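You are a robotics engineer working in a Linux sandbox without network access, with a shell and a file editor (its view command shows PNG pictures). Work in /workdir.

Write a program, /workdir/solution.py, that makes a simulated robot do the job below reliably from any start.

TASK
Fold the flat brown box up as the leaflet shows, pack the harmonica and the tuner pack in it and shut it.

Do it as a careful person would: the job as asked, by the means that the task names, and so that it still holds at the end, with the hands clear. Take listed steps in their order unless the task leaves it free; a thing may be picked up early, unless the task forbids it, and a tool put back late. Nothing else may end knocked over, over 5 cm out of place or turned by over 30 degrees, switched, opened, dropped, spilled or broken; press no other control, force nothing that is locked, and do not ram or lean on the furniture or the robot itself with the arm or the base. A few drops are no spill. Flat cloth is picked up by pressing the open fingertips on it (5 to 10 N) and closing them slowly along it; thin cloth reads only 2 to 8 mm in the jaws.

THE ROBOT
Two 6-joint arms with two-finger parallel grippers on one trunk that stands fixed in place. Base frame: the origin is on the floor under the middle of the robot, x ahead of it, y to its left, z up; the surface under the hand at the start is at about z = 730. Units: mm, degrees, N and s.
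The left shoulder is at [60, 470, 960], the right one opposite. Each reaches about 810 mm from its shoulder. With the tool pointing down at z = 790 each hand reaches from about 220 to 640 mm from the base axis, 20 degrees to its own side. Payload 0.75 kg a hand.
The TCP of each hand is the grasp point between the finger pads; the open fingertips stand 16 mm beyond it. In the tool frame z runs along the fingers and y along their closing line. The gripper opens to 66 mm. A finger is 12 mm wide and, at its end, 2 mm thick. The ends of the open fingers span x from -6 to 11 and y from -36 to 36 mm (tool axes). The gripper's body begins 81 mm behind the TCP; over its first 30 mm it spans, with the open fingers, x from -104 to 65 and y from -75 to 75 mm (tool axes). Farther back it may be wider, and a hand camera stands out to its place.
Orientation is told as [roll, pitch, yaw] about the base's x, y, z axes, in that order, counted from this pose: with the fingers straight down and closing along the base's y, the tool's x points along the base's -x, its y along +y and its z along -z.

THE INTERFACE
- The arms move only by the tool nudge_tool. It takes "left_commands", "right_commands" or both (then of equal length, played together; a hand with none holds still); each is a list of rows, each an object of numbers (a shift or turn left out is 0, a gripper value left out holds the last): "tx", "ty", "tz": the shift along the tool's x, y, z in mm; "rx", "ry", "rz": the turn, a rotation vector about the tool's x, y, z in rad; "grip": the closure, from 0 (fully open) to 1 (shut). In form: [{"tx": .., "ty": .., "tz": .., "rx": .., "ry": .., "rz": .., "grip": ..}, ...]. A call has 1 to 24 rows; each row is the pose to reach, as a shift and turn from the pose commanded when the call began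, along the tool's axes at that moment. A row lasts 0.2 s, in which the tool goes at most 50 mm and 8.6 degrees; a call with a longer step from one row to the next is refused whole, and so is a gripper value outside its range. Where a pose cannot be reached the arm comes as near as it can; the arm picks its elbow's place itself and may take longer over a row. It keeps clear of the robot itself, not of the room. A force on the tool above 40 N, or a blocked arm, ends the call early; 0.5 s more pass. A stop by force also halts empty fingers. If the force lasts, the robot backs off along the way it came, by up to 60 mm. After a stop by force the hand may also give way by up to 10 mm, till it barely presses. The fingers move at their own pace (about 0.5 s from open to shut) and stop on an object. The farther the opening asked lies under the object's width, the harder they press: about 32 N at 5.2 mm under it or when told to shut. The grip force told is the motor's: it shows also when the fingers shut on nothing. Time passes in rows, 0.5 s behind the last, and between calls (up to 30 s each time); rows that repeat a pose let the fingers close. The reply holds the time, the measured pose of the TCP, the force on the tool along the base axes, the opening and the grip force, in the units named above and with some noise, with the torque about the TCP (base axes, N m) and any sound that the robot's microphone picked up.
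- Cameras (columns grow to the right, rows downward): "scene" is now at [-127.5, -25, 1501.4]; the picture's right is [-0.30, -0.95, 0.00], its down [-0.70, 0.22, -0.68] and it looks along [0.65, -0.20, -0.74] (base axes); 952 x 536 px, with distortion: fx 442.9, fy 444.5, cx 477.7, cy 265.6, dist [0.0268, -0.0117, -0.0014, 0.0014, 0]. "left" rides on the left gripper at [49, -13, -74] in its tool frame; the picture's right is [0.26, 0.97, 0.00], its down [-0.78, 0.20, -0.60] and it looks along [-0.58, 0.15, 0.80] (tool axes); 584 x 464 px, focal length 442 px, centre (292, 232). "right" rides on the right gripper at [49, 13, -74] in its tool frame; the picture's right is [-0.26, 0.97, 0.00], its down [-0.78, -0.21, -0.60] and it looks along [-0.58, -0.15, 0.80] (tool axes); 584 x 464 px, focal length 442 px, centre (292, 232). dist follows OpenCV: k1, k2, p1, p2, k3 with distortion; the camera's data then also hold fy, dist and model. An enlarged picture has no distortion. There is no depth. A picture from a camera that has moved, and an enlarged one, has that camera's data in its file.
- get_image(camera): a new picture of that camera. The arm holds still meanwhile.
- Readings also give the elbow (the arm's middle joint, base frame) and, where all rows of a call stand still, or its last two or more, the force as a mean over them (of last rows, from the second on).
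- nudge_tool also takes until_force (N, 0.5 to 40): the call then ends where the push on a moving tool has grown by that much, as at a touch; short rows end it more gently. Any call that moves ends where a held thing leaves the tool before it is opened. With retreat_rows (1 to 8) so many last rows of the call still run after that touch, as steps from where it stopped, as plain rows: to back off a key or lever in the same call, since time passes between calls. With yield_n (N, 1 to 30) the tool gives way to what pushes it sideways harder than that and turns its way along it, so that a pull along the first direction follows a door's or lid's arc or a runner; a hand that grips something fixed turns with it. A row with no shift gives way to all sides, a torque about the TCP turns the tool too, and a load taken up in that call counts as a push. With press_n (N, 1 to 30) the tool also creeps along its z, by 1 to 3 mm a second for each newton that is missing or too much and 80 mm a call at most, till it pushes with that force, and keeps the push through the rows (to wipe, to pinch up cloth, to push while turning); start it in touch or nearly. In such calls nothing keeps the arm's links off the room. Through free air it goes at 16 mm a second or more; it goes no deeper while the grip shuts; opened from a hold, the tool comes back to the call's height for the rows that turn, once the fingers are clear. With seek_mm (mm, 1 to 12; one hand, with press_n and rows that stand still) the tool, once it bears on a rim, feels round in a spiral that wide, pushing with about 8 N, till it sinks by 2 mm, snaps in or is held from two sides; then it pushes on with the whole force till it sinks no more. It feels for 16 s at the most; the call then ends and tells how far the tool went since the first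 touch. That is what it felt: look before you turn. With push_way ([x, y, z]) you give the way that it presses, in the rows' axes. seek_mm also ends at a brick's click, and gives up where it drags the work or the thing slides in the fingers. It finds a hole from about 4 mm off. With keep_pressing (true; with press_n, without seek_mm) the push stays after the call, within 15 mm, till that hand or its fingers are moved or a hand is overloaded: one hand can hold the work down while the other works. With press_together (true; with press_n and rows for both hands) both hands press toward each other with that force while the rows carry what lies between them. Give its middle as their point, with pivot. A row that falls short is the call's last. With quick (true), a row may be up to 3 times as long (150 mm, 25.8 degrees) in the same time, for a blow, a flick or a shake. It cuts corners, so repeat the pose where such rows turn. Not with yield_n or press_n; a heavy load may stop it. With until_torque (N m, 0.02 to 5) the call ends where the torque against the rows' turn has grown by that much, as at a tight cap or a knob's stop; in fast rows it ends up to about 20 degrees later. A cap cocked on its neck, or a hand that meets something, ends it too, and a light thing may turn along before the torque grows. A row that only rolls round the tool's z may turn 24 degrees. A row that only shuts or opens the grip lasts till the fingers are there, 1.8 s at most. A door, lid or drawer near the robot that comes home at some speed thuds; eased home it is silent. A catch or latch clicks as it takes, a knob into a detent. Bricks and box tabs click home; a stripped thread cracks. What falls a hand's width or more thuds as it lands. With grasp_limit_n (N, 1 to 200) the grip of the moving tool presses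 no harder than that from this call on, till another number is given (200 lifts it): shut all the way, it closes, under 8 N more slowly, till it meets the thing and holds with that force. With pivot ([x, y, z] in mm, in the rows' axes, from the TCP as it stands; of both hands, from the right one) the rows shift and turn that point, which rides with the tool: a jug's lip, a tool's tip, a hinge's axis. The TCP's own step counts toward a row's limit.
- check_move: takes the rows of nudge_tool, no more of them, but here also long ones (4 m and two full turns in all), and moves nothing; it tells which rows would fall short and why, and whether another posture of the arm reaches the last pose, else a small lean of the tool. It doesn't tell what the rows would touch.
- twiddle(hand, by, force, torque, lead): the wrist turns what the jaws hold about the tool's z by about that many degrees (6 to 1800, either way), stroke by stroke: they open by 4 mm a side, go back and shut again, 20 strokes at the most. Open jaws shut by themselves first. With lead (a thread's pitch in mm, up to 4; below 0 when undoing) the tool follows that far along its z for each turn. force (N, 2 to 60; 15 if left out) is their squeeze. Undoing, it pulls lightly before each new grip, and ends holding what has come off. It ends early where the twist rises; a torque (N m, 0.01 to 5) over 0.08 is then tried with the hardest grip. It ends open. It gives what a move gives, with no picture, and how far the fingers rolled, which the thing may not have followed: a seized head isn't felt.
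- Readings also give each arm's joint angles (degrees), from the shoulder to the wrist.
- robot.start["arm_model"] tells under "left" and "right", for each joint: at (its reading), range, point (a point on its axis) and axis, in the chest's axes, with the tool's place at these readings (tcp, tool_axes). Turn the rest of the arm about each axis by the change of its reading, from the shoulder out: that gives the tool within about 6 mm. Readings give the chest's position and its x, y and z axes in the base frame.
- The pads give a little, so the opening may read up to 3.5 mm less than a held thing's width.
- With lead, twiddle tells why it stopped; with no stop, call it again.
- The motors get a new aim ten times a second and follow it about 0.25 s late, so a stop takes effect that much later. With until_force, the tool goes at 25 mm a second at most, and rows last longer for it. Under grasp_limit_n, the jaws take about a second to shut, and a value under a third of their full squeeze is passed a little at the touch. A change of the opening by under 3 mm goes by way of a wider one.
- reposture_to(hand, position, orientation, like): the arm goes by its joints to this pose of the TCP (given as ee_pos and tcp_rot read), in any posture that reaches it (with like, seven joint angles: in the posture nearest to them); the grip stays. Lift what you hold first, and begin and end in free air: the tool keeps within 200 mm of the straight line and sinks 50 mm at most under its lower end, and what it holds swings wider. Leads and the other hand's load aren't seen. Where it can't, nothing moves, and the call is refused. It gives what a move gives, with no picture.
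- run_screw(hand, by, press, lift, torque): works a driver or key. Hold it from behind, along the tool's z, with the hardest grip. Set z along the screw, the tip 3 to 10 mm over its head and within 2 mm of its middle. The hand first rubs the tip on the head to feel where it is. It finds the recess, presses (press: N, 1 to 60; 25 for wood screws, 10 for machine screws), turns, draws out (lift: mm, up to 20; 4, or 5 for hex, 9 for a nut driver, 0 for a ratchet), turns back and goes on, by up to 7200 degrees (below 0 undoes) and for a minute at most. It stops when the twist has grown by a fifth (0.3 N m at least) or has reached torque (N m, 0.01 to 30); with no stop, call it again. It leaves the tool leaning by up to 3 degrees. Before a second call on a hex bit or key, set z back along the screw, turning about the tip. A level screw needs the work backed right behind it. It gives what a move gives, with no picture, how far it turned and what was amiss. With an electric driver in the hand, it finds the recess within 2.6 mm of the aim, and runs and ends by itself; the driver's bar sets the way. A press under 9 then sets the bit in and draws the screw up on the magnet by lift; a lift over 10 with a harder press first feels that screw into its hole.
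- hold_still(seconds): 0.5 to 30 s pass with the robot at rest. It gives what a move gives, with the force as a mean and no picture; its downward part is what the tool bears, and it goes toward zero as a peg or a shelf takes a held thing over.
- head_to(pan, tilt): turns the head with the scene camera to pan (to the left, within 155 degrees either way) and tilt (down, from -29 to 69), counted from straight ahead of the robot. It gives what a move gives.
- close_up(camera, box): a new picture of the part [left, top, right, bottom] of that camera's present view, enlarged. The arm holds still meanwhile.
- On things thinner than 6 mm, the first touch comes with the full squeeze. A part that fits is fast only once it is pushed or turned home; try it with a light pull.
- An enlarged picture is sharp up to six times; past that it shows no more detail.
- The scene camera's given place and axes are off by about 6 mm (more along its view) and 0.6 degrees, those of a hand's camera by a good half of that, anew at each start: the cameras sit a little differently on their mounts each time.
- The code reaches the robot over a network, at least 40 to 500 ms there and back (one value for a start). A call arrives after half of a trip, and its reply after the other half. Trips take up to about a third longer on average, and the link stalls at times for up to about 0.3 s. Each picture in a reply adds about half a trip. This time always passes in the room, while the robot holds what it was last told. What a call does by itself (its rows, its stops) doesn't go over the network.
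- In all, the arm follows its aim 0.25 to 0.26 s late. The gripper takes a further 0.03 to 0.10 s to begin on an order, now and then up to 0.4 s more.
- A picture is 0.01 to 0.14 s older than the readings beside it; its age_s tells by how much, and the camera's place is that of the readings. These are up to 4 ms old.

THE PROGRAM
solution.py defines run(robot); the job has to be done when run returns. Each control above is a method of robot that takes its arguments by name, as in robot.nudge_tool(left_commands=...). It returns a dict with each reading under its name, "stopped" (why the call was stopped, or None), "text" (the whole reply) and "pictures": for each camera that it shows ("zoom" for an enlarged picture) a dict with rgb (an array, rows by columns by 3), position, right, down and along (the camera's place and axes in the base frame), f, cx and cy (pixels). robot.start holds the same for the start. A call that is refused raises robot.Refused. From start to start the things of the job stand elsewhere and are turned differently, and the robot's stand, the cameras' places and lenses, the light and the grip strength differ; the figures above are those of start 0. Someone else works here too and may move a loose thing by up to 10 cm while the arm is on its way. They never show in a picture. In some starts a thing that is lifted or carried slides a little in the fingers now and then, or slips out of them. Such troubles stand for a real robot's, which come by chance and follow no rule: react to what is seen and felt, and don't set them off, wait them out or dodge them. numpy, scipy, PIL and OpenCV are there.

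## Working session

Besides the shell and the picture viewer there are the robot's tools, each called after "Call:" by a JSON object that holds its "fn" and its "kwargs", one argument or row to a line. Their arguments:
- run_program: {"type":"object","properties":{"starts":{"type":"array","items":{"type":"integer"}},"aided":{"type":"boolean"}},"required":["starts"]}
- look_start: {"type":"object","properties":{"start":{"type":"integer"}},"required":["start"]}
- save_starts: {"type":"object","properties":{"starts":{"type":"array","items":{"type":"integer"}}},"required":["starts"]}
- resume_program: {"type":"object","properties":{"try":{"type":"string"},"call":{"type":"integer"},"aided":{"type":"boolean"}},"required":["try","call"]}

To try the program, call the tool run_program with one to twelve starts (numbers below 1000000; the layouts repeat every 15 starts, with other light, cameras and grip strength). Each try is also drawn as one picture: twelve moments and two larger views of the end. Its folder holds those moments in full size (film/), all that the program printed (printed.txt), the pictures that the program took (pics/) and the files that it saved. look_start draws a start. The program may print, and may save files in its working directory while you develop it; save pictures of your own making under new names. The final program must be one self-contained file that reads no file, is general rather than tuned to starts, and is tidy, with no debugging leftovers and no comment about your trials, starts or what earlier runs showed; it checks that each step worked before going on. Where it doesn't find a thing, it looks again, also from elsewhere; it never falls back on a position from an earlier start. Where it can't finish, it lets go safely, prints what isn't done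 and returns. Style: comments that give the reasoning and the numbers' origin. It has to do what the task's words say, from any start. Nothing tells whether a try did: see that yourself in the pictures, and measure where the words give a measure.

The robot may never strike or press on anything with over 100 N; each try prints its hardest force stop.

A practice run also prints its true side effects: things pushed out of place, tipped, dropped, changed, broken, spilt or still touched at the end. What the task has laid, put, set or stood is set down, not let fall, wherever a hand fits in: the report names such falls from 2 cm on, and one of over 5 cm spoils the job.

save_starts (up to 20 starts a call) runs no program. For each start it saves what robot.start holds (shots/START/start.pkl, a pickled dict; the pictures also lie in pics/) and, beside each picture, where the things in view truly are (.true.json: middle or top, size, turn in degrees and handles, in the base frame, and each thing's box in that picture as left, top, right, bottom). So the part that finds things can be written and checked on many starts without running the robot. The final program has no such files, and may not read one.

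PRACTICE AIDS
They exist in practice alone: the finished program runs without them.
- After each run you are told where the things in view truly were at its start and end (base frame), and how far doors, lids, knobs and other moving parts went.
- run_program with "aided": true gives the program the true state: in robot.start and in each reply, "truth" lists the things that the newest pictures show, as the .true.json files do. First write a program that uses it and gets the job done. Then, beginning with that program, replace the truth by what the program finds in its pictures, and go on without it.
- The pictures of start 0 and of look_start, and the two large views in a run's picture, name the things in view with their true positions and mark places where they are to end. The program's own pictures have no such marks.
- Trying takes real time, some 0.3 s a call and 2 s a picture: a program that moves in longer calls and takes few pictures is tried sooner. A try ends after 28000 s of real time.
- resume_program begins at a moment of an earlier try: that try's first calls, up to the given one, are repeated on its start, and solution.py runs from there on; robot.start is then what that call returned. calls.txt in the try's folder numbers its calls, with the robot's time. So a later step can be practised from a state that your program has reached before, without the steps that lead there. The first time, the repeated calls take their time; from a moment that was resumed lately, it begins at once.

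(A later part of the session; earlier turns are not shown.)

```bash
cd /workdir; sed -n 1,430p src/e_job.py
```

```text
# ---------------------------------------------------------------------------- the job

CLEAR = 80.0                # fingertip height that passes over the 53 mm walls and the ears
LID_BACK = "back", 0, 60    # the scan for an open lid, which leans with the back wall
# The hand for each item, its width, and its place in the box: clear of the wings and the
# flap, and with room for a finger between the two.
ITEMS = {"harmonica": ("left", 27, (34, 0)), "tuner pack": ("right", 48, (-24, 0))}
# Where each hand pushes the blank: the half width and the y of the inner wall and the flap.
ENDS = {"left": (82.6, 163), "right": (72.7, -305)}


def strain(hand, way):
    """By how much (mm or degrees) an arm at a waypoint is too near its stops, its wrist's
    dead point or the plate; below 0 it is at ease."""
    p = way.p - way.R @ TIP
    stretch, q = np.linalg.norm(p - HAND * way.R[:, 2] - shoulder(hand)) - REACH, inverse(hand, p, way.R)
    if q is None:
        return stretch
    room = ((p + BODY @ way.R.T)[:, ::2] - PLATE).max(1).min()
    return max(stretch, 19 - q[4], q[4] - 120, abs(q[5]) - 168, 10 - room)


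def easiest(hand, choices, ways):
    """The first choice that leaves the arm at ease at all of ways(choice), or the nearest to it."""
    strains = []
    for choice in choices:
        strains.append(max(strain(hand, w) for w in ways(choice)))
        if strains[-1] < 0:
            return choice
    if min(strains) > 8:
        raise Trouble("a place is out of the %s hand's reach" % hand)
    return choices[np.argmin(strains)]


def hook_choices(hand, s, flat):
    """Tool axes for hooking side s. To get under a flat side, the hand is rolled so that the
    outer finger's pad is a ramp."""
    return [turn(Y, s * roll) @ leaning(hand, lean) for roll in ((14, 11, 8) if flat else (8, 4, 0, -4))
            for lean in (22, 15, 29, 36, 42, 8)]


def opposite(hand):
    return "left" if hand == "right" else "right"


def raised(way, height):
    return Way(way.p + height * Z, way.R, way.gap)


class Job:
    def __init__(self, robot):
        self.rig = Rig(robot)
        self.eyes = Eyes(self.rig)
        self.box = Box(420, 30, 0)      # the middle of the space before the robot
        self.board = None
        self.goal = 35                  # how far from the board's middle the blank is to lie
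        self.locked = set()             # creases that the tabs hold square
        self.set_down = set()           # items that a hand has put down in the box

    # ---- looking

    def look(self, *scans):
        """Find the box anew and measure creases: each scan is (name, lowest, highest angle)."""
        box = self.box
        corners = [box.corners({scan[0]: scan[end] for scan in scans}) for end in (1, 2)]
        view = self.eyes.scene(np.concatenate(corners + [box.corners()]), 30)
        if checked_look(locate(view, box, scans, self.locked)) < 0.4:
            raise Trouble("the box is not where it was")

    def rests(self, name, least, most, *others):
        """Whether a crease now rests at the least angle or more."""
        self.look(*others, (name, -30 if "ear" in name[0] else 0, most))
        return self.box.angles[name] >= least

    def find_box(self, shift, spin_by):
        """Search for the box within a shift (mm) and a turn (degrees) of where it should be."""
        view = self.eyes.scene(self.box.corners(), shift + 20)
        search(view, self.box, shift, spin_by)
        fit(view, self.box)

    def look_again(self):
        """Take the hands out of the picture and search for the box, which may have been moved."""
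        self.park()
        if self.board:
            self.find_box(112, 30)

    def gaze(self, hand, spot, R):
        """A waypoint from which a hand's camera looks at a spot of the blank, from as near to
        that as the arm reaches."""
        sight = R @ [-0.58, 0.15 * HANDS[hand], 0.80]
        tip = np.array([*spot, 0]) + sight * 125 / sight[2] - 25 * R[:, 0]
        ways = [self.box.way(tip, R, OPEN) for _ in range(12)]
        for i, way in enumerate(ways):
            way.p[0] = np.clip(way.p[0], 300, 470)
            way.p[:2] += unit(shoulder(hand) - way.p)[:2] * 15 * i
        return easiest(hand, ways, lambda way: [way])

    def survey(self):
        """Find the blank, then look at it with both hands in their working postures and so
        measure how far the arms and cameras are from where they are read."""
        eyes, box = self.eyes, self.box
        wide = eyes.scene(box.corners(), 130)
        search(wide, box, 144, 15)
        if checked_look(fit(wide, box)) < 0.2:
            raise Trouble("the blank is not in sight")
        views = [wide]
        for left, right in ((((70, 130), spatula("left", 35)), ((70, -270), spatula("right", 40))),
                            (((-80, 130), leaning("left", 25, -X)), ((-70, -160), leaning("right", 8))),
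                            (((60, 110), spatula("left", 0)), ((80, -150), spatula("right", 10))),
                            (((-70, 110), leaning("left", 12)), ((-80, -270), leaning("right", 25, X)))):
            self.rig.move(settle=True, left=[self.gaze("left", *left)], right=[self.gaze("right", *right)])
            views += [eyes.hand(hand) for hand in HANDS]
        views.append(eyes.scene(box.corners(), 40))
        if eyes.calibrate(box, views):
            self.feel_blank()
            self.board = eyes.board = find_board(wide, box)
        calibrated(self, views)

    def feel_blank(self):
        """Pictures tell heights least well, so each hand also presses on the blank. Under that
        load the fingers give by about 0.6 mm."""
        ways = {hand: self.pressing(hand, (0, y), 20, (26, 32, 20)) for hand, y in zip(HANDS, (100, -180))}
        self.approach(**{hand: ways[hand][0] for hand in HANDS})
        self.rig.move(**{hand: ways[hand][1:] + ways[hand][2:] for hand in HANDS})
        for hand, arm in self.rig.arms.items():
            p, R = self.rig.tip(hand)
            arm.height += BOARD_TOP + CARD - 0.6 + lowest(R, 0) - p[2]
        self.rig.move(**{hand: self.let_up(hand, 40) for hand in HANDS})

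    # ---- small moves

    def overhead(self):
        """The z at which a hand clears the box, however the hand is turned."""
        return self.box.corners()[:, 2].max() + 50

    def above(self, hand, way, height=CLEAR):
        """Waypoints that rise, cross over and end above a waypoint."""
        p, R = self.rig.arms[hand].tip()
        z = max(BOARD_TOP + height, min(p[2], self.overhead()))
        rise = [Way([p[0], p[1], z], R)] if p[2] < z - 1 else []
        return rise + [Way([way.p[0], way.p[1], max(z, way.p[2])], way.R, way.gap)]

    def approach(self, height=CLEAR, **ways):
        """Bring hands over the top to waypoints in free air and take out their sag there."""
        self.rig.move(settle=True, **{hand: self.above(hand, w, height) + [w] for hand, w in ways.items()})

    def come_in(self, hand, way, distance):
        """Bring a hand to a waypoint in free air along its fingers, from that far behind it."""
        behind = Way(way.p - distance * way.R[:, 2], way.R, way.gap)
        self.rig.move(settle=True, **{hand: self.above(hand, behind, 0) + [behind, way]})

    def let_up(self, hand, height=8.0):
        """Waypoints that take the push off and rise."""
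        p, R = self.rig.arms[hand].tip()
        return [Way(p + Z, R), Way(p + height * Z, R)]

    def let_go(self, hand):
        """Waypoints that take the push off and open the fingers from what they may grip."""
        p, R = self.rig.arms[hand].tip()
        return [Way(p, R), Way(p, R, min(OPEN, self.rig.gap(hand) + 20), rest=1)]

    def draw_out(self, hand, distance):
        """A waypoint that draws the fingers back along themselves."""
        p, R = self.rig.arms[hand].tip()
        return Way(p - distance * R[:, 2], R)

    def park(self, hands=HANDS):
        """Let go and rise so high that the hands hide neither the box nor the items."""
        z, ways = max(BOARD_TOP + 190, self.overhead()), {}
        for hand in hands:
            p, R = self.rig.arms[hand].tip()
            goal = Way([np.clip(self.box.p[0] + 20, 400, 480), self.box.p[1] - 20 + 150 * HANDS[hand], z], leaning(hand, 15), OPEN)
            ways[hand] = [raised(goal, max(0, p[2] - goal.p[2])), goal]
            if p[2] < goal.p[2] - 20:
                out = self.draw_out(hand, min(70, goal.p[2] - p[2]))
                ways[hand][:0] = self.let_go(hand) + [out, raised(out, max(0, goal.p[2] - 30 - out.p[2]))]
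        self.rig.move(settle=True, **ways)

    def pressing(self, hand, spot, force, leans, gap=0, closing=None):
        """A hovering waypoint, and those from there to the fingertips pressing on a spot."""
        def ways(R):
            p = np.array([*spot, CARD + lowest(R, gap)])
            return [self.box.way(p + 22 * Z, R, gap), self.box.way(p + 2 * Z, R, pace=SLOW),
                    self.box.way(p, R, force=-force * Z)]
        choices = [turn(Y, -out) @ leaning(hand, lean, closing) for out in (0, -4, -8, 6, 12, 18, 24, 30) for lean in leans]
        return ways(easiest(hand, choices, ways))

    def holds(self, hand, way):
        """Whether a hand is pressing down at a waypoint."""
        arm = self.rig.arms[hand]
        return arm.force[2] < -15 and np.linalg.norm(arm.tip()[0] - way.p) < 8

    def hold_floor(self, hand, spot, leans, gap=0, closing=None):
        """Press the floor down at a spot, unless the hand does so already."""
        hover, *press = self.pressing(hand, spot, 24 if gap else 20, leans, gap, closing)
        if not self.holds(hand, press[-1]):
            self.rig.move(**{hand: self.let_up(hand) + self.above(hand, hover) + [hover] + press})

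    def placed(self, name, angles, tilt):
        Rp, pp = self.box.fold(name, angles)
        return (tilt[0] @ Rp, tilt[0] @ pp + tilt[1]) if tilt else (Rp, pp)

    def against(self, name, spot, R, gap, which, angles, push=0.0, along=0.0, off=0.0, tilt=None, **how):
        """A waypoint with a finger on a panel's outer face, the creases being at the given
        angles. It pushes into the face and along it to the crease, or stands off it."""
        Rp, pp = self.placed(name, angles, tilt)
        p = touching(name, (Rp, pp), spot, R, gap, which) - off * Rp[:, 2]
        way = self.box.way(p, R, gap, Rp @ (push * Z - along * PANELS[name][1]), **how)
        way.angles, way.tilt = angles, tilt
        return way

    def astride(self, name, spot, R, which, angles, wall, clear=0.0, **how):
        """As against, with the other finger that far behind the outer face of a wall, so
        that the wall takes none of the push."""
        (Rp, pp), (_, outward, _, outline) = self.box.fold(wall, angles), PANELS[wall]
        shut = touching(name, self.box.fold(name, angles), spot, R, 0, which)
        points, apart = (shut + finger(-which, 0) @ R.T - pp) @ Rp, -which * R[:, 1] @ Rp
        gap = OPEN
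        for _ in range(2):
            height = (points + gap * apart) @ outward
            low = height < max(max(np.array(outline) @ outward[:2]), height.min() + 1)
            gap = min(OPEN, (points[low, 2].max() + clear) / -apart[2])
        return self.against(name, spot, R, gap, which, angles, **how)

    def hook(self, hand, s, R, depth, angles, push=0.0, along=0.0, off=0.0, tilt=None, **how):
        """As against, for the outer finger of an open hand at the free edge of a side."""
        Rp, pp = self.placed(("side", s), angles, tilt)
        p = hooking(("side", s), (Rp, pp), depth, R, OPEN, s * HANDS[hand]) + [s * off, 60 * HANDS[hand], 0]
        way = self.box.way(p, R, OPEN, Rp @ (push * Z - along * s * X), **how)
        way.angles, way.tilt = angles, tilt
        return way

    def gripping(self, name, spot, axes, angles, gap=None, lead=0.0, **how):
        """A waypoint with a panel between the fingertips. The tool axes are those on the flat
        blank; they turn on by lead about the crease, which takes up the play of the pads."""
        Rp, pp = self.box.fold(name, angles)
        R = Rp @ turn(np.cross(PANELS[name][1], Z), lead) @ axes
        way = self.box.way(pp + Rp @ [*spot, CARD / 2], R, gap, **how)
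        way.angles = angles
        return way

    def follow(self, hand, axis, ways):
        """Play waypoints one by one, taking out what the soft arm strays along an axis of the box."""
        axis, lead = self.box.R @ axis, 0.0
        for way in ways:
            self.rig.move(**{hand: [Way(way.p + lead * axis, way.R, way.gap, way.force, way.pace)]})
            see(self, "%s lead %.1f" % ([round(a) for a in way.angles.values()], lead), (0, 80, 50), 90)
            lead = np.clip(lead + 0.8 * (way.p - self.rig.tip(hand)[0]) @ axis, -12, 12)

    def wait(self, seconds):
        self.rig.call("hold_still", seconds=seconds)

    # ---- the sides

    def hooks(self, hand, s, R, flat):
        """The waypoints that decide whether a hand reaches to fold a side."""
        return [self.hook(hand, s, R, 5 if flat else 11, {("side", s): a}, off=7) for a in (0 if flat else 20, 90, 130)]

    def hook_axes(self, hand, s, flat):
        return easiest(hand, hook_choices(hand, s, flat), lambda R: self.hooks(hand, s, R, flat))

    def choose_goal(self):
        """The place across the board at which one side overhangs it, by 9 mm or more, and both
        sides are reached most easily. Beyond x = 432 or 460 the far ears are out of reach."""
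        def effort(goal):
            s, there = np.sign(goal), self.board.p - self.box.p + goal * self.board.R[:, 0]
            return max(-6, *(min(max(strain("left", Way(way.p + there, way.R)) for way in self.hooks("left", side, R, side == s))
                                 for R in hook_choices("left", side, side == s)) for side in (1, -1)))

        goals = [goal for goal in (35, -35, -45, -55, -65) if self.board.p[0] + goal < (460 if goal > 0 else 432)]
        self.goal = min(goals + [-75], key=effort)

    def short(self, hand):
        """How far that hand's end of the blank has yet to slide."""
        return self.goal - (self.box.p + self.box.R @ Y * ENDS[hand][1] - self.board.p) @ self.board.R[:, 0]

    def overhangs(self):
        return all(abs(self.short(hand)) < limit for hand, limit in zip(HANDS, (4, 9)))

    def skim(self, **travels):
        """Move fingertips that press on the board by so much in the box's axes, 1 mm above the
        board: on it, their friction would bend the soft arm down till they jam. That is finer
        than the arms follow, so each short step corrects the height that the last one reached."""
        rig = self.rig
        ends = {hand: rig.tip(hand)[0] + self.box.R @ travel + 1.3 * Z for hand, travel in travels.items()}
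        for _ in range(24):
            ways = {}
            for hand, end in ends.items():
                (aimed, R), lack = rig.arms[hand].tip(), end - rig.tip(hand)[0]
                forth = self.box.R @ unit(travels[hand])
                if lack @ forth > 1:
                    step = min(lack @ forth, 8 - (aimed - end + lack) @ forth)
                    ways[hand] = [Way(aimed + step * forth + 0.8 * lack[2] * Z, R, pace=5)]
            say("   skim", *[np.round(end - rig.tip(hand)[0], 1) for hand, end in ends.items()])
            if not ways:
                return
            rig.move(**ways)

    def slide(self):
        """No finger gets under card that lies flat, so push the blank by both ends till a side
        overhangs the board. The fingers trail, which keeps them off the arms' plate."""
        box = self.box

        def beside(hand):
            s, (x, y) = np.sign(self.short(hand)), ENDS[hand]

            def ways(R):
                p = np.array([-s * (x + 26), y, lowest(R, 0)])
                return [box.way(p + 15 * Z, R, 0), box.way(p, R, force=-8 * Z, pace=SLOW, rest=1)]

            return ways(easiest(hand, [turn(Y, s * trail) @ leaning(hand, lean) for trail in (12, 20, 28, 4)
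                                       for lean in (28, 36, 20, 44)], ways))

        self.choose_goal()
        say("goal", self.goal)
        play = dict.fromkeys(HANDS, 23.5)       # the fingertips' way to the blank's edge
        for _ in range(3):
            shorts, before = {hand: self.short(hand) for hand in HANDS if abs(self.short(hand)) > 2}, box.p
            self.approach(25, **{hand: beside(hand)[0] for hand in shorts})
            self.look()
            if np.linalg.norm(box.p - before) > 4:
                raise Trouble("the blank was moved")
            self.rig.move(**{hand: beside(hand) for hand in shorts})
            self.skim(**{hand: X * (short + np.sign(short) * play[hand]) for hand, short in shorts.items()})
            tips = {hand: self.rig.arms[hand].tip() for hand in shorts}
            self.rig.move(**{hand: [Way(p + [-12 * np.sign(shorts[hand]), 0, 25], R)] for hand, (p, R) in tips.items()})
            see(self, "slid")
            shift = 0.65 * self.short("left") + 0.35 * self.short("right")
            box.put(*(box.p + shift * self.board.R[:, 0])[:2], self.board.yaw)
            self.find_box(24, 6)
            say("short", np.array([self.short(hand) for hand in HANDS]))
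            if self.overhangs():
                return
            for hand, short in shorts.items():
                play[hand] += np.clip(self.short(hand) * np.sign(short), -5, 5)

    def start_crease(self, s):
        """Side s lies on the board: press it flat and tip the rest of the blank up by the
        overhanging one, which leaves it raised. The nearer hand takes the far side."""
        if not self.overhangs():
            self.slide()
        hand, presser = ("right", "left") if s > 0 and self.box.p[1] > 40 else ("left", "right")
        R = self.hook_axes(hand, -s, True)

        def tipped(angle, **how):
            T = turn(Y, s * angle)
            return self.hook(hand, -s, R, 5, {("side", s): angle}, tilt=(T, (np.eye(3) - T) @ [s * 86.5, 0, CARD / 2]), **how)

        hover, *press = self.pressing(presser, (126 if s > 0 else -114, 45 * HANDS[presser]), 20, (20, 12, 28, 36))
        self.approach(**{hand: raised(tipped(0, off=7), 20), presser: hover})
        self.rig.move(**{hand: [tipped(0, off=7, pace=SLOW, rest=1)], presser: press})
        see(self, "beside")
        self.rig.move(**{hand: [tipped(0, along=7, pace=4, rest=1)]
                         + [tipped(a, along=7, push=1.5, pace=20) for a in (4, 12, 24, 36, 48)]})
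        self.wait(2)
        see(self, "tipped")
        self.rig.move(**{hand: [tipped(a, along=4, pace=30) for a in (36, 24, 12, 5)]
                         + [tipped(0, along=3, pace=SLOW), tipped(0, off=7)]})
        self.box.angles["side", s] = 15
        self.rig.move(**{hand: self.let_up(hand, 60), presser: self.let_up(presser, 60)})

    def hold_blank(self):
        self.hold_floor("right", (0, -50), (42, 36, 30))

    def fold_side(self, s):
        """Swing a side over and press it down to 148 degrees, so that it springs back upright."""
        side = "side", s
        flat = self.box.angles[side] < 7
        rest = 0 if flat else self.box.angles[side]
        R = self.hook_axes("left", s, flat)
        # Beside a raised side, one fingertip stays off the board and the other off the floor.
        depth = 5 if flat else np.clip(0.9 * rest - max(1.5, 3 + s * OPEN * R[2, 1]), 4, 11)

        def at(angle, **how):
            below = np.interp(angle, (40, 80), (depth, 12)) if angle < 90 else 12 * np.sin(np.radians(angle))
            return self.hook("left", s, R, below, {side: angle}, **how)

        self.hold_blank()
        self.approach(left=at(rest, off=8))
        see(self, "beside side")
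        along = 11 if flat else 5
        self.rig.move(left=[at(rest, along=along, pace=4, rest=1)] + [
            at(a, along=np.interp(a, (30, 80), (along, 0)), push=min(4.5, (a - rest) / (3 if flat else 15)), pace=SLOW)
            for a in np.arange(132, rest + 3, -10)[::-1]] + [at(148, push=14, pace=4)])
        self.wait(24)
        see(self, "side held")
        self.box.angles.update({side: 87, ("front ear", s): -11, ("back ear", s): -11})
        self.rig.move(left=[at(a) for a in (135, 118, 100, 86)] + [at(86, off=7), raised(at(86, off=7), 45)])
        self.rig.move(left=[self.draw_out("left", 40)])

    # ---- the ears

    def fold_front_ear(self, s):
        self.hold_blank()
        self.fold_ear("left", ("front ear", s))

    def fold_back_ear(self, s):
        self.hold_front()
        self.rig.move(right=self.let_up("right"))
        self.fold_ear("right", ("back ear", s))

    def fold_ear(self, hand, name):
        """Sweep an ear in with one finger's pad, then take it on the other's and pinch it
        towards its side, to 160 degrees, from where it springs back square. The first push
        is low down, or it would fold the side rather than the ear."""
        s, end = name[1], HANDS[hand]
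        side, outer = ("side", s), s * end

        def swept(R, angle, gap=36, **how):
            return self.against(name, (s * 103, end * 120), R, gap, outer, {name: angle, side: 89}, **how)

        def pinched(R, angle, clear=0.0, **how):
            return self.astride(name, (s * 112, end * 120), R, -outer, {name: angle, side: 95}, side, clear, **how)

        R = easiest(hand, [turn(Y, -out) @ leaning(hand, lean) for out in (0, 8, 16) for lean in (30, 22, 38, 14)],
                    lambda R: [swept(R, -30, off=10), swept(R, 100), pinched(R, 45, off=12), pinched(R, 160)])
        entry = swept(R, -32, 60, off=12)       # folding a side leaves its ears bent out by 5 to 32 degrees
        self.approach(**{hand: raised(entry, 55)})
        self.rig.move(**{hand: [raised(entry, 10)]})
        self.box.angles[name] = 50
        start = pinched(R, 42, 20, off=12)
        back = swept(R, 45, off=5)
        self.rig.move(**{hand: [swept(R, a, push=np.interp(a, (-25, 20), (0, 1.5)), pace=14) for a in np.linspace(-25, 100, 8)]
                         + [swept(R, 72), back, Way(back.p + self.box.R @ [0, end * 32, 0], back.R),
                            Way(start.p + self.box.R @ [0, end * 20, 0], start.R, OPEN), start]})
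        self.rig.move(**{hand: [pinched(R, a, np.interp(a, (85, 110), (14, 0)), push=0.7, pace=6)
                                for a in np.linspace(50, 160, 12)]})
        self.wait(1.2)
        see(self, "ear held")
```

```bash
cd /workdir; sed -n 430,840p src/e_job.py
```

```text
        see(self, "ear held")
        self.box.angles[name], free = 89, pinched(R, 85, 10, off=6)
        self.rig.move(**{hand: [pinched(R, a, pace=16) for a in (140, 120, 100)] + [pinched(R, 86, 6), free, raised(free, 55)]})
        self.rig.move(**{hand: [self.draw_out(hand, 70)]})

    # ---- the front wall

    def get_under(self, hand, edge, to_x=None):
        """The other hand tips the box up by its near side, and may first carry it to another x,
        while this one puts its lower finger under the panel that ends at y = edge."""
        box, side, end = self.box, ("side", -1), HANDS[hand]
        holder = opposite(hand)
        Rp, pp = box.fold(side)
        # The grip is near the centre of gravity; the box tips on its lid or on its front edge.
        # While the side is still loose it is held a little inward, or the weight would open it.
        y, pivot, tilt, inward = (0, -200 * Y, 7, 3) if end > 0 else (-45, 83 * Y, -11, 0)
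        grip = pp + Rp @ [-116, y, CARD / 2]

        def tipped(R, share):
            T = turn(X, share * tilt)
            return box.way(pivot + T @ (grip - pivot) + 6 * Z, T @ R, pace=SLOW)

        R = easiest(holder, [turn(Y, box.angles[side] - 90 + inward) @ leaning(holder, lean, -X) for lean in (18, 10, 2, 26, 34)],
                    lambda R: [box.way(grip, R), tipped(R, 1)])
        take, lift = box.way(grip, R, 40), tipped(R, 0.35)
        if to_x:
            box.put(to_x, box.p[1], 0)
        spade = easiest(hand, [spatula(hand, 42, yaw) for yaw in (0, 10, 20)], lambda R: [box.way([-20, end * 30, 55], R)])

        def lower_tip(under, z, **how):
            return box.way([-20, edge - end * under, z] - end * spade @ Y * OPEN / 2, spade, OPEN, **how)

        self.rig.move(**{holder: self.let_go(holder)})
        self.approach(**{holder: take, hand: lower_tip(-20, 16)})
        self.rig.move(**{holder: [Way(take.p, take.R, 0, rest=2), lift, tipped(R, 0.35), tipped(R, 1)]})
        see(self, "lifted", (0, -60, 0), 330)
        self.rig.move(**{hand: [lower_tip(8, 15, pace=12), lower_tip(24, 13, pace=12)]})
        self.rig.move(**{holder: [box.way(grip + 3 * Z, R, pace=SLOW), box.way(grip + 3 * Z, R, 40, rest=1)]})
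        return spade

    def on_inner(self, R, x, y, which, front, top, inner, **how):
        return self.against("inner", (x, y), R, OPEN, which, {"front": front, "top": top, "inner": inner}, **how)

    def hold_middle(self):
        self.hold_floor("right", (40, -15), (42, 36, 30))

    def raise_front(self):
        """Lift the front wall with the lower finger and start the crease along its top."""
        spade = self.get_under("left", 195)
        self.hold_middle()
        self.box.angles["front"] = 9
        self.look(("front", 0, 40))
        self.rig.move(left=[self.on_inner(spade, -20, 175, 1, a, 4, 3, push=2.5, pace=16) for a in (20, 34, 48, 62, 76, 90)]
                      + [self.on_inner(spade, -20, 175, 1, 90, a, 10, push=5.5, pace=SLOW) for a in (15, 30)])
        see(self, "front up", half=130)
        self.rig.move(left=[self.on_inner(spade, -20, 175, 1, a, 15, 2) for a in (85, 65, 48)]
                      + [self.on_inner(spade, -20, 175, 1, 48, 15, 2, off=8)])
        self.box.angles.update(front=45, top=10)
        p, R = self.rig.arms["left"].tip()
        self.rig.move(left=[Way(p + self.box.R @ [0, 50, 25], R)])

    def front_axes(self, lean):
        """The left hand's axes astride the front wall."""
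        out = easiest("left", range(0, 26, 5), lambda out: [self.box.way([-42, 70, 14], turn(Y, -out) @ spatula("left", -6))])
        return turn(Y, -out) @ spatula("left", lean)

    def roll_front(self):
        """The upper finger rolls the inner wall over and down; the lower one backs the front
        wall, which would else fall back and let the inner wall jam on the ears. The push starts
        far out, where it is too light to drive the front wall into the ears, and then comes close
        to the creases, or the narrow top would stall on them. Closing drives the tabs home."""
        box, rest = self.box, max(12, self.box.angles["top"] + self.box.angles["inner"])

        def straddle(front, total, push=0.0, clear=0.0, off=0.0, pace=6):
            """Total is the sum of the two angles at the top. The hand leans so far that the lower
            fingertip is 10 mm below the front wall's top, or it could come to stand on that."""
            total = max(total, rest)
            top = min(97, 0.84 * total)
            y = np.interp(total, (20, 45, 60, 75, 105, 120, 158), (182, 172, 164, 160, 160, 164, 183))
            lean = np.interp(total, (12, 40, 66, 90, 120, 150), (30, 58, 49, 34, 10, -6))
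            return self.astride("inner", (-42, y), self.front_axes(lean), -1, {"front": front, "top": top, "inner": total - top},
                                "front", clear, push=push, off=off, pace=pace, along=np.interp(total, (90, 120), (0, -4)))

        def rock(lean, gap=None, y=78.2, rest=1):
            return box.way([-42, y, 14], self.front_axes(lean), gap, rest=rest)

        self.hold_middle()
        start = straddle(box.angles["front"] - 3, 0, clear=36, off=16, pace=FAST)
        behind = Way(start.p + box.R @ [0, 8, 30], start.R, start.gap)
        self.rig.move(settle=True, left=self.above("left", behind, 0) + [behind, start])
        self.rig.move(left=[straddle(a, 0, 2, 22, pace=14) for a in np.linspace(box.angles["front"], 86, 4)])
        self.rig.sounds = ""
        box.angles.update(front=50, top=48, inner=48)       # where it springs back to if the tabs miss
        self.follow("left", Y, [straddle(*row) for row in (
            (87, 28, 3.5, 14), (86, 42, 4.5, 3), (86, 54, 6), (85, 66, 7), (85, 78, 8), (86, 90, 9), (88, 105, 9),
            (89, 120, 8), (89, 133, 6), (89, 146, 5), (89, 158, 4))])
        self.rig.move(left=[rock(-6, 0, 72), rock(0, y=75), rock(5), rock(0, rest=0), rock(-6)])
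        for _ in range(6):
            self.rig.move(left=[rock(-6, 14), rock(5), rock(5, 0, rest=2), rock(0, rest=0), rock(-7)])
            see(self, "rocked", half=130)
            if self.rig.sounds.count("click") >= 2:
                self.locked = {"front", "top", "inner", *((name, s) for name in ("side", "front ear") for s in (1, -1))}
                box.angles.update(dict.fromkeys(self.locked, 90))
                break
        self.rig.move(left=[rock(-7, 30), rock(0), raised(rock(0), CLEAR)])

    def front_locked(self):
        """Whether both tabs were heard to click home, and the box has the shape that goes with it."""
        self.look(*[("front", 25, 92), ("inner", -40, 100)] * (not self.locked))
        return bool(self.locked)

    # ---- the back wall and the lid

    def hold_front(self):
        """The left hand, astride the finished front wall, grips it and presses it down."""
        grip = self.box.way([-42, 78.2, 16], self.front_axes(0), 30)
        if not self.holds("left", grip):
            self.rig.move(left=self.let_go("left"))
            self.approach(left=grip)
            self.rig.move(left=[Way(grip.p, grip.R, 0, rest=2), Way(grip.p, grip.R, force=-20 * Z)])

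    def hold_tub(self):
        self.hold_floor("left", (0, 14), (20, 16, 24), OPEN, -X)

    def raise_back(self):
        """Stand the back wall up, and start the lid's crease while the floor is held down.
        The box is first carried to where both hands reach all round it."""
        spade = self.get_under("right", -332, max(385, self.board.p[0] - BOARD_WIDTH / 2 + 88))

        def at(back, lid, **how):
            return self.against("flap", (-20, -308), spade, OPEN, -1, {"back": back, "lid": lid, "flap": 2}, **how)

        self.hold_tub()
        self.box.angles.update(back=3, lid=3)
        self.look(("back", 0, 20))
        self.rig.move(right=[at(a, 7, push=1, pace=30) for a in np.linspace(8, 90, 8)]
                      + [at(90, a, push=2, pace=20) for a in (18, 30)])
        see(self, "lid creased", (0, -80, 100), 250)
        self.rig.move(right=[at(90, 14, push=1, pace=20)])
        self.wait(3)
        self.rig.move(right=[at(a, 8) for a in (88, 74, 60, 46, 36, 28)])
        self.box.angles.update(back=37, lid=6)
        self.rig.move(right=[self.draw_out("right", 145)])

    def roll_wing(self, s):
        """The lid gives way to the least push, so the fingers have to start the crease
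        between them: grip the wing and roll it over. A slight pull keeps the lid straight."""
        wing = "wing", s
        rest, pull = self.box.angles[wing], self.box.fold("lid")[0] @ (-2 * Y)

        def rolled(angle, gap=None, **how):
            return self.gripping(wing, (s * 112, -252), aim([-s * 0.15, 1, 0], Z), {wing: angle}, gap, **how)

        self.hold_tub()
        self.come_in("right", rolled(rest, OPEN), 95)
        self.rig.move(right=[rolled(rest, 0, rest=2)] + [rolled(a, lead=8, force=pull) for a in np.linspace(rest + 7, 112, 8)])
        see(self, "wing rolled", (0, -150, 80), 220)
        self.box.angles[wing] = 61
        self.rig.move(right=[rolled(a) for a in (95, 75, 60)] + [rolled(60, 40, rest=1)])
        self.rig.move(right=[self.draw_out("right", 95)])

    def fold_flap(self):
        """Grip the flap from above and roll it over, laying the lid back to stay in reach."""
        rest, back = self.box.angles["flap"], self.box.angles["back"]

        def rolled(angle, gap=None, **how):
            angles = {"flap": angle, "back": np.interp(angle, (40, 100), (back, 25))}
            return self.gripping("flap", (-25, -312), aim(Y, Z), angles, gap, **how)

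        self.hold_tub()
        self.come_in("right", rolled(rest, OPEN), 45)
        self.rig.move(right=[rolled(rest, 0, rest=2)] + [rolled(a, lead=6) for a in np.linspace(rest + 7, 98, 8)])
        see(self, "flap rolled", (0, -150, 130), 250)
        self.box.angles["flap"] = 52
        self.rig.move(right=[rolled(a) for a in (84, 68, 52)] + [rolled(52, 40, rest=1)])
        self.rig.move(right=[self.draw_out("right", 40)])

    def press_wing(self, s):
        """Push a wing upright by its edge, lay the lid back on the board and press the wing
        flat on it. It then rests just past square, and so will pass inside the side wall."""
        wing, rest, bend = ("wing", s), self.box.angles["back"], self.box.angles["lid"]
        first = min(self.box.angles[wing], 62)

        def at(R, angle, back, **how):
            angles = {wing: angle, "back": back, "lid": bend * back / max(rest, 1)}
            return self.against(wing, (s * 113, -225), R, OPEN, -s, angles, **how)

        R = easiest("right", [turn(Y, -s * roll) @ leaning("right", lean) for lean in (14, 22, 30) for roll in (6, 0)],
                    lambda R: [at(R, 55, rest, off=14), at(R, 95, rest), at(R, 100, 0), at(R, 170, 0)])
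        start = at(R, first - 6, rest, off=14)
        self.hold_tub()
        self.approach(start.p[2] - BOARD_TOP + 60, right=start)
        self.rig.move(right=[at(R, a, rest, push=p, pace=SLOW) for a, p in ((first, 0), (78, 1.5), (95, 3))]
                      + [at(R, 100, b, push=3.5, pace=16) for b in np.linspace(rest, 0, 5)[1:]])
        see(self, "lid down", (0, -150, 80), 220)
        self.rig.move(right=[at(R, a, 0, push=p, pace=7) for a, p in ((118, 5), (136, 6), (154, 8), (170, 12))])
        self.wait(3)
        see(self, "wing flat", (0, -150, 80), 220)
        self.box.angles.update({wing: 96, "back": 3, "lid": 3})
        self.rig.move(right=[at(R, a, 0) for a in (150, 130, 110)] + [at(R, 95, 2), at(R, 90, 4, off=8)])
        self.rig.move(right=[self.draw_out("right", 80)])

    # ---- packing

    def seek(self, name):
        """Where an item lies: at its end of the board, in the box, or anywhere else on it."""
        box, hand = self.box, ITEMS[name][0]
        ends = [280, 0, -440, -220, 440] if hand == "left" else [-440, 0, 280, -220, -580]
        for y in sorted(ends, key=lambda y: y != 0 or name not in self.set_down):
            middle = self.board.p + self.board.R[:, 1] * ((box.p - self.board.p) @ self.board.R[:, 1] + y)
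            place = checked_item(self, name, find_item(self.eyes.scene(np.array([middle]), 170), name))
            if place is not None:
                return place
        raise Trouble("the %s is not in sight" % name)

    def watching(self, hand, take):
        """A waypoint clear of the box from which a hand's camera has the place of a grip in the middle."""
        camera, sight = take.R @ (MOUNTS[hand][0] - TIP), take.R @ MOUNTS[hand][1][:, 2]
        tip = take.p + 8 * Z - camera - sight * min(300, (CLEAR - 10 + camera[2]) / -sight[2])
        tip[2] = max(tip[2], take.p[2] + CLEAR - 10)
        ways = [Way(tip + (take.p - tip) * [f, f, 0], take.R, take.gap) for f in (0, 0.15, 0.3, 0.45)]
        return easiest(hand, ways, lambda way: [way])

    def pack(self, name):
        """Take an item across its width and set it down lengthwise in the box. The hand
        leans along the item, and alike at both places, so that the item lands flat."""
        box, (hand, width, spot) = self.box, ITEMS[name]

        def ways(place):
            inside_box = np.abs((place[:2] - box.p[:2]) @ box.R[:2, :2]).max() < 80
            gap, floor = (width + 16, CARD) if inside_box else (OPEN, 0)

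            def both(choice):
                out, lean, about = choice
                R = leaning(hand, lean)
                over = turn(Y, out) @ turn(Z, place[2] + about) @ R
                return [Way([*place[:2], BOARD_TOP + floor + lowest(over, gap) + 4], over, gap),
                        box.way([*spot, CARD + lowest(R, 0) + 4], R)]

            towards = shoulder(hand)[:2] - place[:2]
            abouts = sorted((90, -90), key=lambda about: -HANDS[hand] * turn(Z, place[2] + about)[:2, 1] @ towards)
            return both(easiest(hand, [(out, lean, about) for out in (0, 4, 8) for lean in (6, 12, 18, 24, 30, 0)
                                       for about in abouts], both))

        self.park()
        place = self.seek(name)
        self.set_down.discard(name)
        other = opposite(hand)
        p, R = self.rig.arms[other].tip()
        self.rig.move(**{other: [Way(p + 90 * HANDS[other] * Y, R)]})
        # Someone may move the item while the hand is on its way, so the hand looks again.
        for _ in range(3):
            take = ways(place)[0]
            self.approach(**{hand: self.watching(hand, take)})
            before, place = place, checked_item(self, name, find_item(self.eyes.hand(hand), name, place))
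            if place is None:
                raise Trouble("the %s is not under the hand" % name)
            if np.linalg.norm(place[:2] - before[:2]) < 10:
                break
        take, put = ways(place)
        self.approach(**{hand: raised(take, 35)})
        self.rig.move(**{hand: [Way(take.p, take.R, pace=15), Way(take.p, take.R, 0, rest=2)]})
        see(self, "holds " + name, take.p - box.p)
        if abs(self.rig.gap(hand) - width) > 9:
            raise Trouble("the fingers missed the " + name)
        self.rig.move(carrying=True, settle=True, **{hand: [Way(take.p + 20 * Z, take.R, pace=SLOW), Way(take.p + CLEAR * Z, take.R),
                                                            Way(put.p + CLEAR * Z, put.R), Way(put.p + 14 * Z, put.R, pace=20)]})
        see(self, "carries " + name)
        if abs(self.rig.gap(hand) - width) > 9:
            raise Trouble("the %s slipped out" % name)
        self.rig.move(**{hand: [Way(put.p, put.R, force=-3 * Z, pace=5, rest=1), Way(put.p, put.R, width + 9, rest=2),
                                Way(put.p + 25 * Z, put.R, pace=SLOW), Way(put.p + CLEAR * Z, put.R)]})
        self.set_down.add(name)
        self.park([hand])

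    def packed(self, name):
        """Whether an item was set down, and is seen to lie at its place in the box."""
        self.look(LID_BACK)
        if name not in self.set_down:
            return False
        there = self.box.way([*ITEMS[name][2], 0], DOWN).p
        return np.linalg.norm(self.seek(name)[:2] - there[:2]) < 18

    # ---- shutting

    def pusher_axes(self, lean):
        """The left hand's axes before the front wall."""
        out = easiest("left", range(0, 26, 5), lambda out: [self.box.way([-10, 55, 60], turn(Y, -out) @ leaning("left", 24))])
        return turn(Y, -out) @ leaning("left", lean)

    def pusher(self, y, z, lean, **how):
        """A waypoint for the rear side of the shut left fingertips."""
        R = self.pusher_axes(lean)
        return self.box.way([-10, y, z] + 5.1 * R[:, 0], R, 0, **how)

    def stand_lid(self):
        """The bent flap is a ramp under which the lower finger gets to the lid and swings it
        over. Then the upper finger takes the lid's weight and slides down to its crease."""
        box = self.box

        def at(back, lid, **how):
            R = spatula("right", np.interp(back + lid, (20, 90, 140), (52, 36, 50)))
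            return self.against("lid", (-20, -268), R, OPEN, -1, {"back": back, "lid": lid}, **how)

        def low(y, z=0.0, **how):
            R = spatula("right", 52)
            return box.way([-20, y, z + 1.5] + R @ Y * OPEN / 2, R, OPEN, **how)

        self.approach(right=low(-335, 14))
        self.rig.move(right=[low(-308, 6, pace=SLOW), low(-308, force=-8 * Z, pace=SLOW, rest=1)])
        self.skim(right=36 * Y)
        see(self, "under lid", (0, -120, 60), 260)
        self.rig.move(right=[at(a, 3, push=0.7, pace=25) for a in np.linspace(12, 90, 7)]
                      + [at(90, a, push=1, pace=20) for a in (16, 28, 40, 52)])
        see(self, "lid over", (0, -60, 100), 260)
        box.angles.update(back=90, lid=52)
        self.rig.move(right=[self.against("lid", (0, y), spatula("right", lean), OPEN, which, {}, pace=14)
                             for y, lean, which in ((-205, 44, -1), (-255, 32, 1), (-176, 32, 1))])

    def shut_lid(self):
        """The right hand's upper finger pushes the lid down while the lower one backs the box.
        The left fingertips first stop the box from sliding, then bend the flap in and go down
        with it: they would jam it if it had to slide on them."""
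        box = self.box

        def on_lid(lid, **how):
            R = spatula("right", np.interp(lid, (52, 64, 90), (32, 38, 32)))
            return self.astride("lid", (0, -183), R, 1, {"back": 90, "lid": lid}, "back", **how)

        def on_flap(lid, flap, push=0.0, **how):
            back = 90 - 0.45 * push         # the back wall gives way by that much
            return self.against("flap", (-10, -318), self.pusher_axes(42), 0, 0,
                                {"back": back, "lid": lid + 90 - back, "flap": flap}, push, **how)

        self.approach(left=self.pusher(94, 25, 52))
        self.rig.move(left=[self.pusher(84, 25, 52, pace=5)])
        if box.angles["back"] < 50:
            self.stand_lid()
        else:
            self.come_in("right", self.against("lid", (0, -176), spatula("right", 32), OPEN, 1, {}, off=8), 70)
        self.rig.move(right=[on_lid(a, push=2.5, along=-1, pace=5) for a in (56, 61)])
        box.angles.update(back=90, lid=59)
        self.rig.move(left=[self.pusher(130, 40, 42), self.pusher(135, 125, 42)])
        self.look(("lid", 40, 80), ("flap", 15, 80))
        lid, flap = box.angles["back"] + box.angles["lid"] - 90, box.angles["flap"]
        self.rig.move(settle=True, left=[on_flap(lid, flap, off=14)])
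        self.rig.move(left=[on_flap(lid, a, min(6, (a - flap) / 8), pace=5) for a in np.linspace(flap, 110, 6)])
        see(self, "flap in", (0, 0, 60), 200)
        lids = np.linspace(lid, 77, 8)[1:]
        self.rig.move(left=[on_flap(a, 110, 6, along=-1) for a in lids], right=[on_lid(a + 2, push=4, along=-1) for a in lids])
        see(self, "lid 77", (0, 0, 60), 200)
        if self.rig.tip("left")[0][2] - self.rig.arms["left"].tip()[0][2] > 5:
            raise Trouble("the flap is caught on the front wall")
        self.rig.move(left=[on_flap(77.5, 100, 4), on_flap(78, 88, off=4, pace=5), self.pusher(95, 95, 30), self.pusher(50, 95, 24)],
                      right=[on_lid(81, push=6, along=-1), on_lid(85, push=8, along=-1)])
        see(self, "left off", (0, 0, 60), 200)
        self.rig.move(left=[self.pusher(50, 60, 24, pace=7, force=-4 * Z, rest=1)], right=[on_lid(84, push=3)])
        see(self, "lid 90", (0, 0, 60), 200)
        box.angles.update(lid=91, flap=89)
        self.rig.move(right=[on_lid(84, off=6, clear=6)], left=self.let_up("left", 60))
        self.park()

    def is_shut(self):
        """Whether the lid lies level, which it only does with its flap inside the front wall."""
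        self.look(("back", 0, 95), ("lid", 0, 98))
        return self.box.angles["back"] + self.box.angles["lid"] > 175

    # ---- the whole job

    def steps(self):
        """In the leaflet's order: what is to be done, how, and how to tell that it is."""
        def rests(*what):
            return partial(self.rests, *what)

        called = {1: "far", -1: "near"}
        yield "find the blank", self.survey, lambda: self.board is not None
        yield "slide it to the board's edge", self.slide, self.overhangs
        over = int(np.sign(self.goal))
        yield "start a side's crease", partial(self.start_crease, -over), rests(("side", -over), 8, 40)
        for s in (-over, over):
            yield "fold the %s side up" % called[s], partial(self.fold_side, s), rests(("side", s), 76, 110)
        for s in (over, -over):
            yield "fold the %s front ear in" % called[s], partial(self.fold_front_ear, s), rests(("front ear", s), 68, 110)
        yield "raise the front wall", self.raise_front, rests("front", 28, 70)
        yield "roll the front wall over and lock it", self.roll_front, self.front_locked
        for s in (1, -1):
            yield "fold the %s back ear in" % called[s], partial(self.fold_back_ear, s), rests(("back ear", s), 68, 110)
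        yield "raise the back wall", self.raise_back, rests("back", 18, 60)
        for s in (1, -1):
            yield "bend the %s wing" % called[s], partial(self.roll_wing, s), rests(("wing", s), 35, 90, LID_BACK)
        yield "bend the flap", self.fold_flap, rests("flap", 32, 80, LID_BACK)
        for s in (1, -1):
            yield "fold the %s wing in" % called[s], partial(self.press_wing, s), rests(("wing", s), 89, 120, LID_BACK)
        for name in ITEMS:
            yield "pack the " + name, partial(self.pack, name), partial(self.packed, name)
        yield "shut the lid", self.shut_lid, self.is_shut

    def achieve(self, action, check):
        """Act and check. If that fails, check again with a clear view before acting anew."""
        for act in [action, self.look_again] * 4:
            try:
                act()
                if check():
                    return True
                say("FAILED")
            except (Trouble, self.rig.robot.Refused) as trouble:
                print("Trouble:", trouble)
                see(self, "trouble", (0, -60, 60), 260)
        return False
```

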